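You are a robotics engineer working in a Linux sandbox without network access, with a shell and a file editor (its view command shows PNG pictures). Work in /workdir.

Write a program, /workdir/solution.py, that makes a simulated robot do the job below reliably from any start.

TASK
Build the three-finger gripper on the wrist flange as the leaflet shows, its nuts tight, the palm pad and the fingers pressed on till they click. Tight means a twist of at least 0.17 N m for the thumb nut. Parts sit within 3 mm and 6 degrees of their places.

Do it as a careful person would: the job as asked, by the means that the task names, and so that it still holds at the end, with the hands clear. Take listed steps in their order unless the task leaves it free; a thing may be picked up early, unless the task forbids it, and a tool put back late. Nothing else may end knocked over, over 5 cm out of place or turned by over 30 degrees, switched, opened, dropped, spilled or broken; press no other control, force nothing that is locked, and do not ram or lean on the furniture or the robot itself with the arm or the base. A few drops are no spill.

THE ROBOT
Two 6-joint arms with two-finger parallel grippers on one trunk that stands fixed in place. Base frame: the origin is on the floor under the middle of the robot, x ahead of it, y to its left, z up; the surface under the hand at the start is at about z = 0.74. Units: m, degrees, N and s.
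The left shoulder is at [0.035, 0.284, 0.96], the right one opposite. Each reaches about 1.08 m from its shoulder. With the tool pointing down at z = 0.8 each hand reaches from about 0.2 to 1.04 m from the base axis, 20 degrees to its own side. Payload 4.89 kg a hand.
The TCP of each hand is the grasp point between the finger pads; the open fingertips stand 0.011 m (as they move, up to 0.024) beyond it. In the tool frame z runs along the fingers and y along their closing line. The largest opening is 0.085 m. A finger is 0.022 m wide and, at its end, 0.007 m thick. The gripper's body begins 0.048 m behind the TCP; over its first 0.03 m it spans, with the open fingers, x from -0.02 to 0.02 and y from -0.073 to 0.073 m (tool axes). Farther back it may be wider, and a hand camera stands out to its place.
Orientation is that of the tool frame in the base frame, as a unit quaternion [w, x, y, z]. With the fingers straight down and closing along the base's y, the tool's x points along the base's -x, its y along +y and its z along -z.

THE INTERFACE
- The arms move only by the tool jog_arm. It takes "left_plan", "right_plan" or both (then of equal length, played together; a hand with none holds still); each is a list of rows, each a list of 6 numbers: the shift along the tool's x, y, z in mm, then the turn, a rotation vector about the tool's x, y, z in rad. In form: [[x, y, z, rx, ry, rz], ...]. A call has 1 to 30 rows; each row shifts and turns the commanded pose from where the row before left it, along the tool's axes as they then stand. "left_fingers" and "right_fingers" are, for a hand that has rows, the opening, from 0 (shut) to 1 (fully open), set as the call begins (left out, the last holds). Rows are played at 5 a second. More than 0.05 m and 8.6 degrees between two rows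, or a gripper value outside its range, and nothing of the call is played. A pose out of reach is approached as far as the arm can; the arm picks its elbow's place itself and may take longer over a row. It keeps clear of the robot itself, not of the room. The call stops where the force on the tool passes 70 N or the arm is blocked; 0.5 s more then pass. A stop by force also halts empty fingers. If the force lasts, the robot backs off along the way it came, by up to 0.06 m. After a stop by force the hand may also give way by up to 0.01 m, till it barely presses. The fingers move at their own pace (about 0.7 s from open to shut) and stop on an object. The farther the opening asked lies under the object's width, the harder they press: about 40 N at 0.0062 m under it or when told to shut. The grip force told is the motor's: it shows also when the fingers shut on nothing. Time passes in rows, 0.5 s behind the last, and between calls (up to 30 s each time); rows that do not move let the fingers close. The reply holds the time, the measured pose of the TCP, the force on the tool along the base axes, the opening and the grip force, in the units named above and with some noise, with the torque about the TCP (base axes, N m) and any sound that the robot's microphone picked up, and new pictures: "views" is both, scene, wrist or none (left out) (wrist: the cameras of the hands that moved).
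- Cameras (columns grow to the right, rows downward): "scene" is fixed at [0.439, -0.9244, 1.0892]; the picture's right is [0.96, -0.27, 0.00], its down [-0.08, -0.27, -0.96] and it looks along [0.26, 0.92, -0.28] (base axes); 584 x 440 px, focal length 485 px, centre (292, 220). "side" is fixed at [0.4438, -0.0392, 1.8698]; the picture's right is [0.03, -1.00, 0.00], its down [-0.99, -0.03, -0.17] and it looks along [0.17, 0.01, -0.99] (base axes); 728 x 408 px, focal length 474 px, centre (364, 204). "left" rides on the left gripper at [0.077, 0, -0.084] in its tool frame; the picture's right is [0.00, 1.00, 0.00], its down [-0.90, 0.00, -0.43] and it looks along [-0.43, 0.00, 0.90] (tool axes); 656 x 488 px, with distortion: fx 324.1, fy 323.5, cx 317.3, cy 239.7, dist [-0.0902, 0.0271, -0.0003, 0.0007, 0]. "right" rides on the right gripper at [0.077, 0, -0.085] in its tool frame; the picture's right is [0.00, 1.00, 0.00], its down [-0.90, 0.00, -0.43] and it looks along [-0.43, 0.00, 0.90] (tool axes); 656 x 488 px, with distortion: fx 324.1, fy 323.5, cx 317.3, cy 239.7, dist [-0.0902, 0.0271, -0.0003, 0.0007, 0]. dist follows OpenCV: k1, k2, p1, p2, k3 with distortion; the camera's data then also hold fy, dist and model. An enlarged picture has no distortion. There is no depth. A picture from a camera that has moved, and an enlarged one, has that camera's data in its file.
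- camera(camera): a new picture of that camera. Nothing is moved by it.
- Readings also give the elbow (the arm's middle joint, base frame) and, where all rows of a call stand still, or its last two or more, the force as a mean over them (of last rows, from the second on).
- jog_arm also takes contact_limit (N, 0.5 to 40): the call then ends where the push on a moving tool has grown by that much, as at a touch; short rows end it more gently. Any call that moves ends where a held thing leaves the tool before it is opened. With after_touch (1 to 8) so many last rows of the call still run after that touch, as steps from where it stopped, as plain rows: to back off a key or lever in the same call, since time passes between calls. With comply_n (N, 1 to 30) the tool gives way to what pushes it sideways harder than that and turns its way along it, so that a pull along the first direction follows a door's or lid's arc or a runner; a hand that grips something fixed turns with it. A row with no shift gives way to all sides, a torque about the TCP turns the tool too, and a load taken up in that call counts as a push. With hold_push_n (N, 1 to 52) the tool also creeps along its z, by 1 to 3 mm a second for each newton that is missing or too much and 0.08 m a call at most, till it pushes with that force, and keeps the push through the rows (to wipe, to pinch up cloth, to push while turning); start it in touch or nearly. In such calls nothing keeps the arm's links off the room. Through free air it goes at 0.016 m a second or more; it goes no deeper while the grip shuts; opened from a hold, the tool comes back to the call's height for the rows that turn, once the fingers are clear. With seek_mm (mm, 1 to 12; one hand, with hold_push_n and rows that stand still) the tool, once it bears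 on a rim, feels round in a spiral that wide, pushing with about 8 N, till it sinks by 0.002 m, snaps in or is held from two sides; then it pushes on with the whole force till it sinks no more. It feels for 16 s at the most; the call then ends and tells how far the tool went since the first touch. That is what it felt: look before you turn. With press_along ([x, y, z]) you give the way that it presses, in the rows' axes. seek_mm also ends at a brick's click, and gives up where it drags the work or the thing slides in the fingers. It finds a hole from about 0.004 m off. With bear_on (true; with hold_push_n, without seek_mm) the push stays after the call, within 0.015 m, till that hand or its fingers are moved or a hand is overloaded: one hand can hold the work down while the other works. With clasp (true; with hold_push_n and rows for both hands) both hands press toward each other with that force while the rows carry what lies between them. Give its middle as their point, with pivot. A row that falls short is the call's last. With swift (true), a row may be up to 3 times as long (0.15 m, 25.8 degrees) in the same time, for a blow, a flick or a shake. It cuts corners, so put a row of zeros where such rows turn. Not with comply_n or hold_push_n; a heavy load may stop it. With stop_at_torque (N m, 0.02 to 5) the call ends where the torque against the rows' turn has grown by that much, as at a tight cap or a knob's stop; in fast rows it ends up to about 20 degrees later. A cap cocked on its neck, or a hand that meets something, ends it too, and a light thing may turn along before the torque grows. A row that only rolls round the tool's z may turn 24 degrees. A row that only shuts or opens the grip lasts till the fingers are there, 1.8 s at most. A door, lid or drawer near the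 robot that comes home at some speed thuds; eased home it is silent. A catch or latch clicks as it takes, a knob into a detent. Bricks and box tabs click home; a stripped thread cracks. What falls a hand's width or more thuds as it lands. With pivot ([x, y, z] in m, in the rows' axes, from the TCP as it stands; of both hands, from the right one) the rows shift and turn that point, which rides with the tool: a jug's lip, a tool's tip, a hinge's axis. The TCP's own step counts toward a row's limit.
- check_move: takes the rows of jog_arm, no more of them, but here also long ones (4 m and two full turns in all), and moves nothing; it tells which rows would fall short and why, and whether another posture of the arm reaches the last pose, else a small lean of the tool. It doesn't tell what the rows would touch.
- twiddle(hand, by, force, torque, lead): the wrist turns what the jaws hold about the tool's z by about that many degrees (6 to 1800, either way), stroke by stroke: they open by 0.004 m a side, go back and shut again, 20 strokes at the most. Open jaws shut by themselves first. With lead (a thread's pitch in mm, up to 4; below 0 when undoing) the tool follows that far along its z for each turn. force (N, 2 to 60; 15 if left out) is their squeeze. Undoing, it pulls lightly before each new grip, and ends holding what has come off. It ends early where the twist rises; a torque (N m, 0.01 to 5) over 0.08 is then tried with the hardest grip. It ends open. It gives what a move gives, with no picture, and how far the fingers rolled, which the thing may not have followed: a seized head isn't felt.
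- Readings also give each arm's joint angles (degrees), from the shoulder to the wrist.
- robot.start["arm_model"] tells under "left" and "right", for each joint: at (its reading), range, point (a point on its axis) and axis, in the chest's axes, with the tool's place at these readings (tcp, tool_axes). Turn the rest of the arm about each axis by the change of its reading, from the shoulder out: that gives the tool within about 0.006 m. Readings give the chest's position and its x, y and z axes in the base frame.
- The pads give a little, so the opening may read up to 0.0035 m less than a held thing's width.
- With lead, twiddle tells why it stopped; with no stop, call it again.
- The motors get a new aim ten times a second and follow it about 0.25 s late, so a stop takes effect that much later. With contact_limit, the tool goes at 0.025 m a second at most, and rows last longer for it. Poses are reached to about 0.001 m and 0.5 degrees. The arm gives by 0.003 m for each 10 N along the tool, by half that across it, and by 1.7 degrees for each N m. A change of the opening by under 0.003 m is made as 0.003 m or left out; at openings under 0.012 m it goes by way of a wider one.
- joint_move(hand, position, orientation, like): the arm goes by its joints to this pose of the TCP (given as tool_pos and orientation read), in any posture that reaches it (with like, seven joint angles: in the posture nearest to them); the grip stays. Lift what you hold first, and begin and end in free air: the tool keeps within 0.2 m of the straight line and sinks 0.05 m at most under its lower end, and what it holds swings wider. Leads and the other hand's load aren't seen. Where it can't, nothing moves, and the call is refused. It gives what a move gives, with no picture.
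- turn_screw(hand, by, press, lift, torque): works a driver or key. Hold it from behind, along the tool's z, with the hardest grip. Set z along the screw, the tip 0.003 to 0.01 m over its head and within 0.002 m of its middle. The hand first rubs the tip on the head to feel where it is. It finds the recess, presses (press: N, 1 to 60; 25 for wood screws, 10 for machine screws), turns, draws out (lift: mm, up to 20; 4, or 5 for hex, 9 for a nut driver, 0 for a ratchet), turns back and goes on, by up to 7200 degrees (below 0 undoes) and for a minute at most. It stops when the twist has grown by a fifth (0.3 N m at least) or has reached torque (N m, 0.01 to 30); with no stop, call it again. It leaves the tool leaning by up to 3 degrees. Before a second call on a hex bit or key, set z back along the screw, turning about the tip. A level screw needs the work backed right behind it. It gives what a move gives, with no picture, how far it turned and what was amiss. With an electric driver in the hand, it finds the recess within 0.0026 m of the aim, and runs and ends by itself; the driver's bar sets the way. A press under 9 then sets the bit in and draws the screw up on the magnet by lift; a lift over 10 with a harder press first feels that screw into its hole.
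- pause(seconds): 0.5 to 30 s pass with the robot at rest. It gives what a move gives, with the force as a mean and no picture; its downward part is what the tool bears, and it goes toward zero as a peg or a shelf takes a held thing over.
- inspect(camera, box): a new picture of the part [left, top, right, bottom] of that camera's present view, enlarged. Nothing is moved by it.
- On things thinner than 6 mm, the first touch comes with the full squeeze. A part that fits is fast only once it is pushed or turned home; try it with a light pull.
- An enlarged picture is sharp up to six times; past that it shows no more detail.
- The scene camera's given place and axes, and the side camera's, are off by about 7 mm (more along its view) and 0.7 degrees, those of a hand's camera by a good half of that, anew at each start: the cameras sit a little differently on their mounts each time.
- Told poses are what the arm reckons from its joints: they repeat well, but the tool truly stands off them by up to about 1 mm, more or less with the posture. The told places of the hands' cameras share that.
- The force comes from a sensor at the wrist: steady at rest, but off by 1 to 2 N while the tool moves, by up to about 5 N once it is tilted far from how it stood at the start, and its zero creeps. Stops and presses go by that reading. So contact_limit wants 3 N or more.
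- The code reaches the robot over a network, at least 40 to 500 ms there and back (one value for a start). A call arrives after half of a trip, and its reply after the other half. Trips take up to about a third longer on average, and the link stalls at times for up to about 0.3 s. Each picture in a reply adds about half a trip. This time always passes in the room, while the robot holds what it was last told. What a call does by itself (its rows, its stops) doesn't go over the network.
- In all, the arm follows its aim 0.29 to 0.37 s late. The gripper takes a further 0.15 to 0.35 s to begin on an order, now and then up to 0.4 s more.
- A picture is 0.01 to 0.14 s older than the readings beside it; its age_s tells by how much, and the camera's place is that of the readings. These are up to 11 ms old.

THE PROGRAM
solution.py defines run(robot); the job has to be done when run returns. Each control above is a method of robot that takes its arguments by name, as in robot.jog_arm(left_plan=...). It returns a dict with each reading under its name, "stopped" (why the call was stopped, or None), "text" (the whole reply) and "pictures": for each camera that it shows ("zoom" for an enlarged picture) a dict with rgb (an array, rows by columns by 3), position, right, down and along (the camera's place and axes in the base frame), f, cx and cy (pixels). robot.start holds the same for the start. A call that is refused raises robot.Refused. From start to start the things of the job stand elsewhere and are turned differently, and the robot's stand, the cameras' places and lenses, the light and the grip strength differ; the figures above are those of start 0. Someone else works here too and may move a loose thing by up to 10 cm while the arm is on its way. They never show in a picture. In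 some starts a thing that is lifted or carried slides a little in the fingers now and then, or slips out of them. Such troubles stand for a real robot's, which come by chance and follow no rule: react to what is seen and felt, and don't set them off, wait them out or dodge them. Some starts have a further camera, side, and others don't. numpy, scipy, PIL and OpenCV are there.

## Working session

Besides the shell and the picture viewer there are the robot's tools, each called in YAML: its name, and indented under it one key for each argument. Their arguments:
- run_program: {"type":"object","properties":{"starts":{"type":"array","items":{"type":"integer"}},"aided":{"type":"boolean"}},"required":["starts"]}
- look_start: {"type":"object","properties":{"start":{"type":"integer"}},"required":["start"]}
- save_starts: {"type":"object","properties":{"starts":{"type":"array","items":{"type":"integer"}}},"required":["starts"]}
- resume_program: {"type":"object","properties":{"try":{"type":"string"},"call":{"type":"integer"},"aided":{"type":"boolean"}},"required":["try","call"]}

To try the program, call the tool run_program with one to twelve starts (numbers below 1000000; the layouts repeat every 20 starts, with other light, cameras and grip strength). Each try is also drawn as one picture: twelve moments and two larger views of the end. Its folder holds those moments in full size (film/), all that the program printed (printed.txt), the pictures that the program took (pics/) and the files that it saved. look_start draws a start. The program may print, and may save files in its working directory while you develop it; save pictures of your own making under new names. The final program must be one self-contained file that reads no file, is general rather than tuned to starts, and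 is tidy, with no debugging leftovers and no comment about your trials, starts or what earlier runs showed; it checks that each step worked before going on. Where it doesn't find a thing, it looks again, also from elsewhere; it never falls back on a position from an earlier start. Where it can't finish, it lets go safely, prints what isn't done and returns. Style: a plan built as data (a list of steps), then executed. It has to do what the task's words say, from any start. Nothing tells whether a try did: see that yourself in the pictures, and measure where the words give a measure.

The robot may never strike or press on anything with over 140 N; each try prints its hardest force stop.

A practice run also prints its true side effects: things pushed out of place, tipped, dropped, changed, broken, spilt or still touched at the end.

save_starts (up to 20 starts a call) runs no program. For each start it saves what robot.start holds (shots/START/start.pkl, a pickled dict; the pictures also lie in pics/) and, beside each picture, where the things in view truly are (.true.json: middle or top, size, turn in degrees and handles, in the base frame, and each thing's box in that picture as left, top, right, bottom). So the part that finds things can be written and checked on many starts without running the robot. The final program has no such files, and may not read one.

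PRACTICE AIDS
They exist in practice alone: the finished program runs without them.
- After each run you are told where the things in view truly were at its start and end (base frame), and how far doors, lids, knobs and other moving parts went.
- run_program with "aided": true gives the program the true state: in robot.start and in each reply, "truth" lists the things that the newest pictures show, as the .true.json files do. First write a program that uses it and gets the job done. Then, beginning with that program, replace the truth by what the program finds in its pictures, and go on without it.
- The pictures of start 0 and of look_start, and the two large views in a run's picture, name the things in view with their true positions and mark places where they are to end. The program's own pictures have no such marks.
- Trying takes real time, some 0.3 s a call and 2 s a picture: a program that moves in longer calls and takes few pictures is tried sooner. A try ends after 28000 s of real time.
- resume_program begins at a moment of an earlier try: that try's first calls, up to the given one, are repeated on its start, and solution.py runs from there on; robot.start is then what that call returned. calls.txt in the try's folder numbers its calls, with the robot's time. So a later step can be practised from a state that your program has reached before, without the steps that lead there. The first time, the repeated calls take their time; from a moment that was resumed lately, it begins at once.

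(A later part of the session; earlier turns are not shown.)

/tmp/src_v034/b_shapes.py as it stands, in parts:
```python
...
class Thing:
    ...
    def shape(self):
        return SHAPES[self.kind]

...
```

View /workdir/runs/034_start95/film.png

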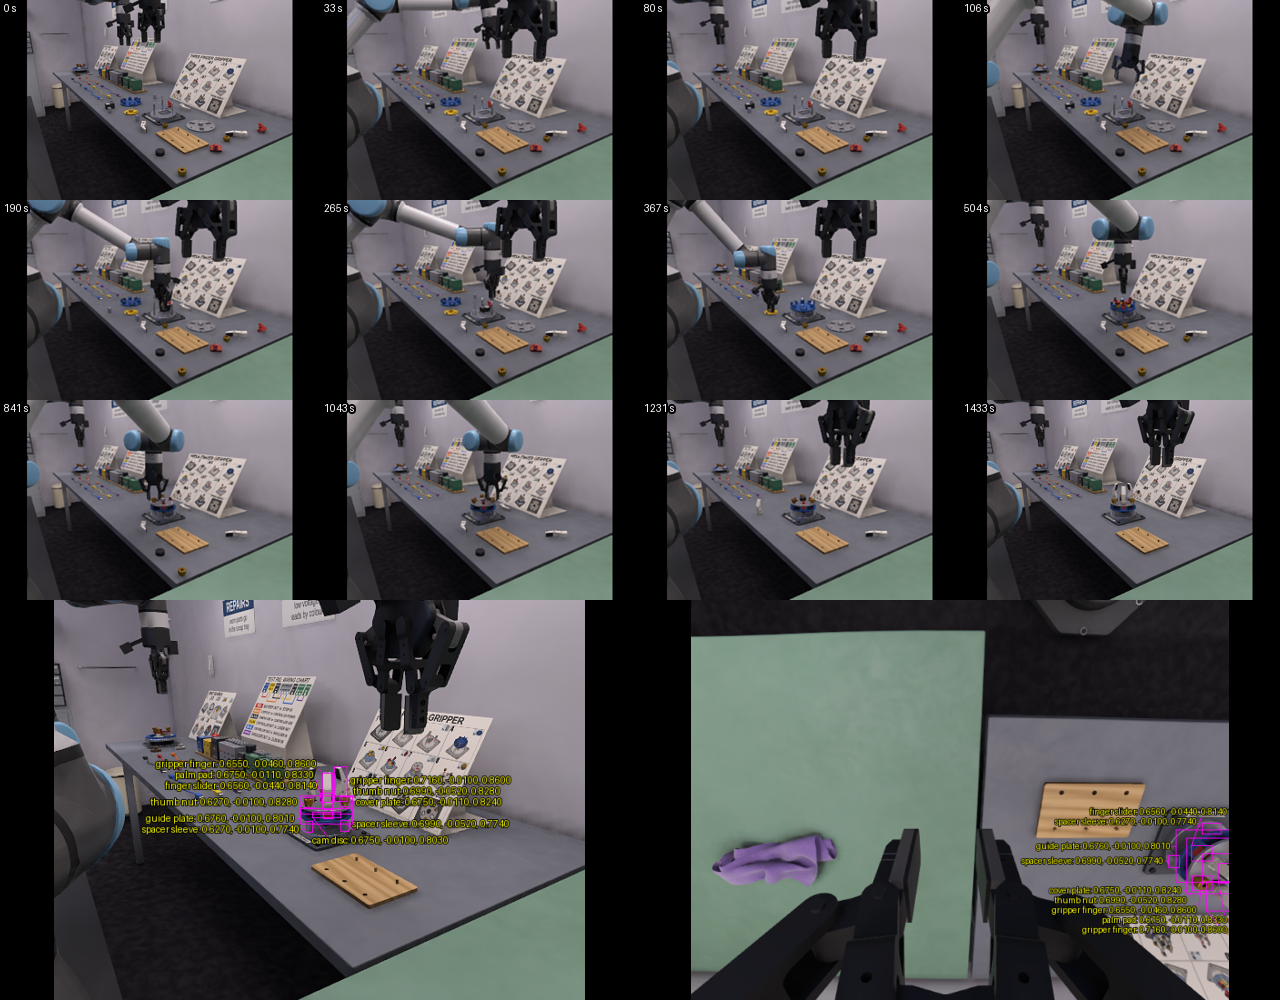

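View /tmp/a.png

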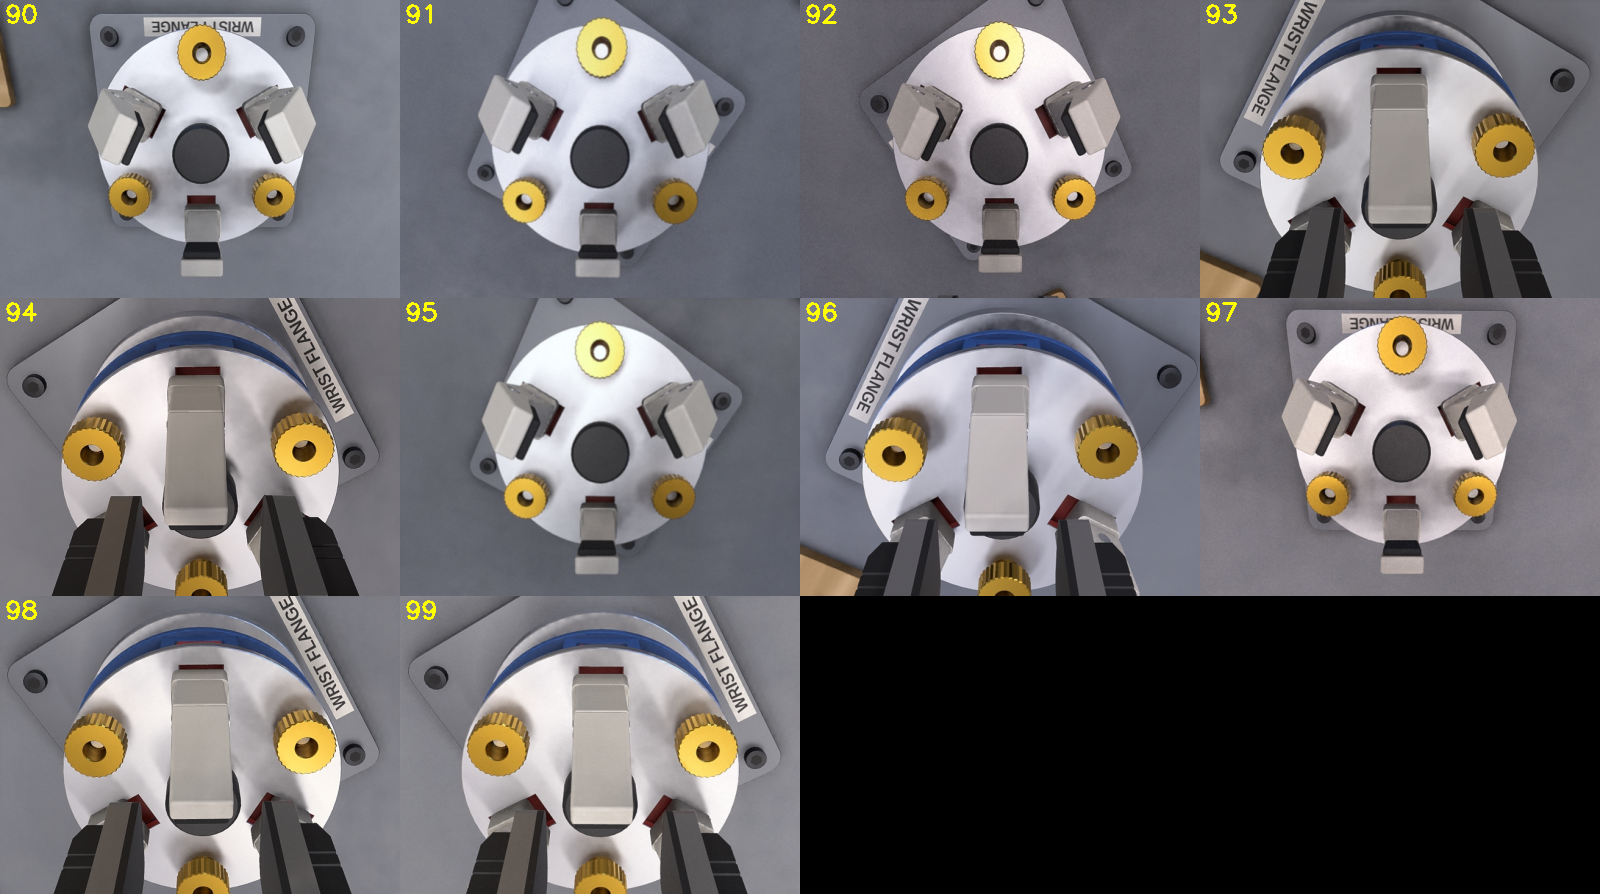

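```bash
cd /workdir && md5sum solution.py runs/034_start9*/solution.py | awk '{print $1}' | sort | uniq -c; cat runs/034_start9*/printed.txt | sort | uniq -c
```

```text
     11 3dfb8bc3f68f51f511939a4b753c2a79
     10 The gripper is built.
      1 cover: the hand met something on its way to it
      1 cover: the jaws did not close on it
      1 finger: it slipped out of the jaws
      1 nut: it slipped out of the jaws
      1 servo: it is no longer where it was
      1 servo: it slipped out of the jaws
```

```bash
cd /workdir && python - <<'EOF'
import cv2,glob,numpy as np
ims=[]
for s in (93,94,96,98,99):
    im=cv2.imread(sorted(glob.glob(f'/workdir/runs/034_start{s}/film/*.png'))[-1]); h,w=im.shape[:2]
    c=cv2.resize(im[int(.3*h):int(.68*h),int(.38*w):int(.72*w)],(520,436),interpolation=cv2.INTER_CUBIC); cv2.putText(c,str(s),(5,22),0,.8,(0,255,255),2); ims.append(c)
ims.append(np.zeros_like(ims[0]))
cv2.imwrite('/tmp/a.png',np.vstack([np.hstack(ims[:3]),np.hstack(ims[3:])]))
EOF
```

```text
(no output)
```

View /tmp/a.png

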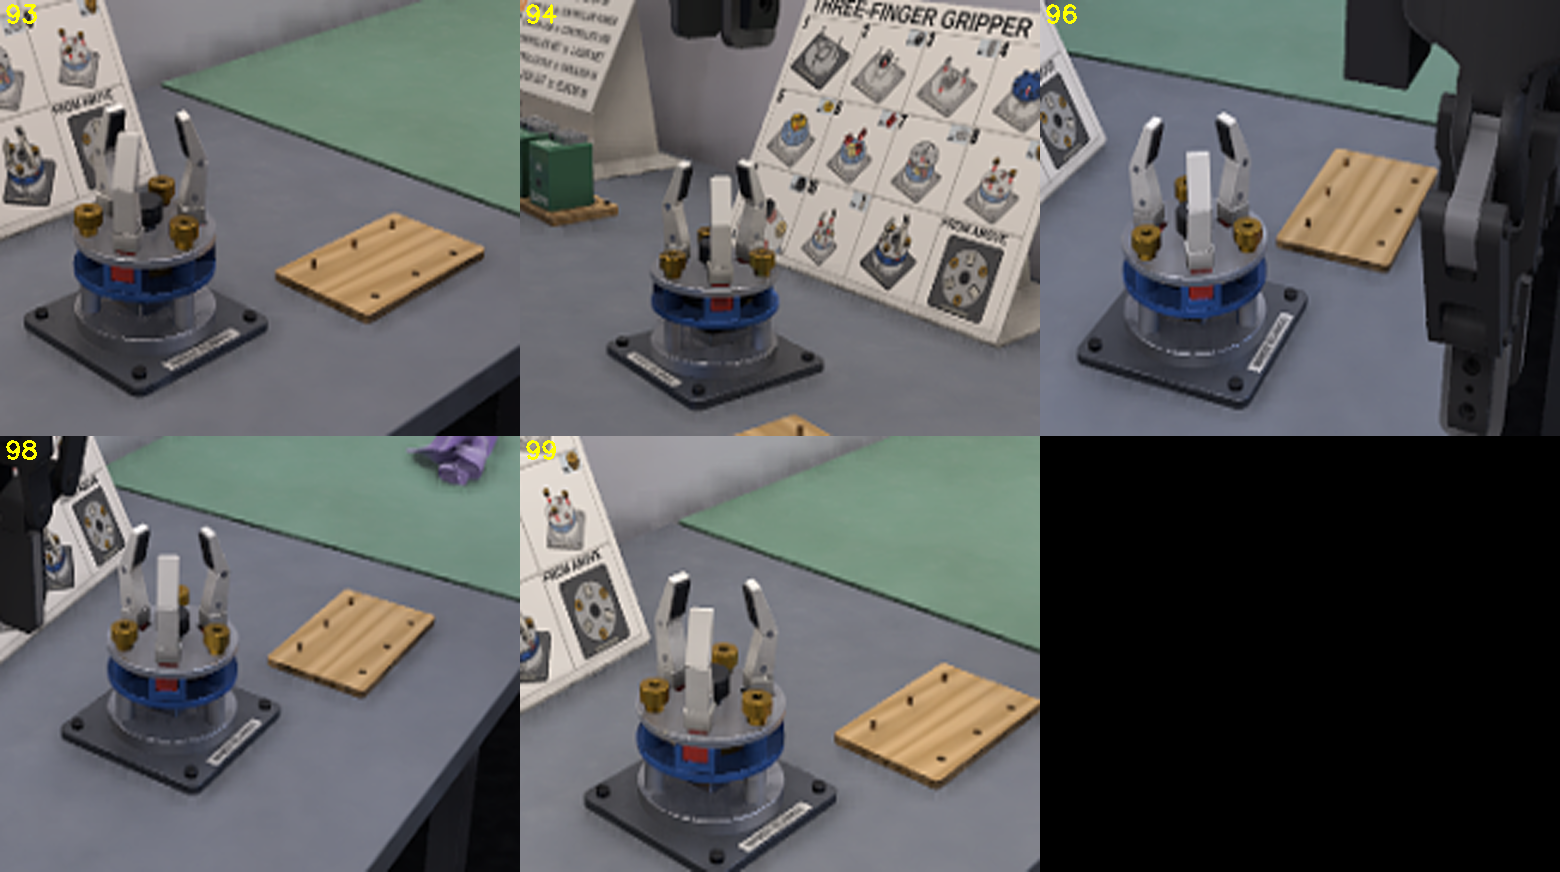

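```bash
cd /workdir && md5sum solution.py /tmp/final_034.py && python3 -m py_compile solution.py && echo compiled && wc -l solution.py && grep -nE "open\(|truth|pickle|imwrite|imread|np\.load|np\.save" solution.py | head
```

```text
3dfb8bc3f68f51f511939a4b753c2a79  solution.py
3dfb8bc3f68f51f511939a4b753c2a79  /tmp/final_034.py
compiled
1959 solution.py
```

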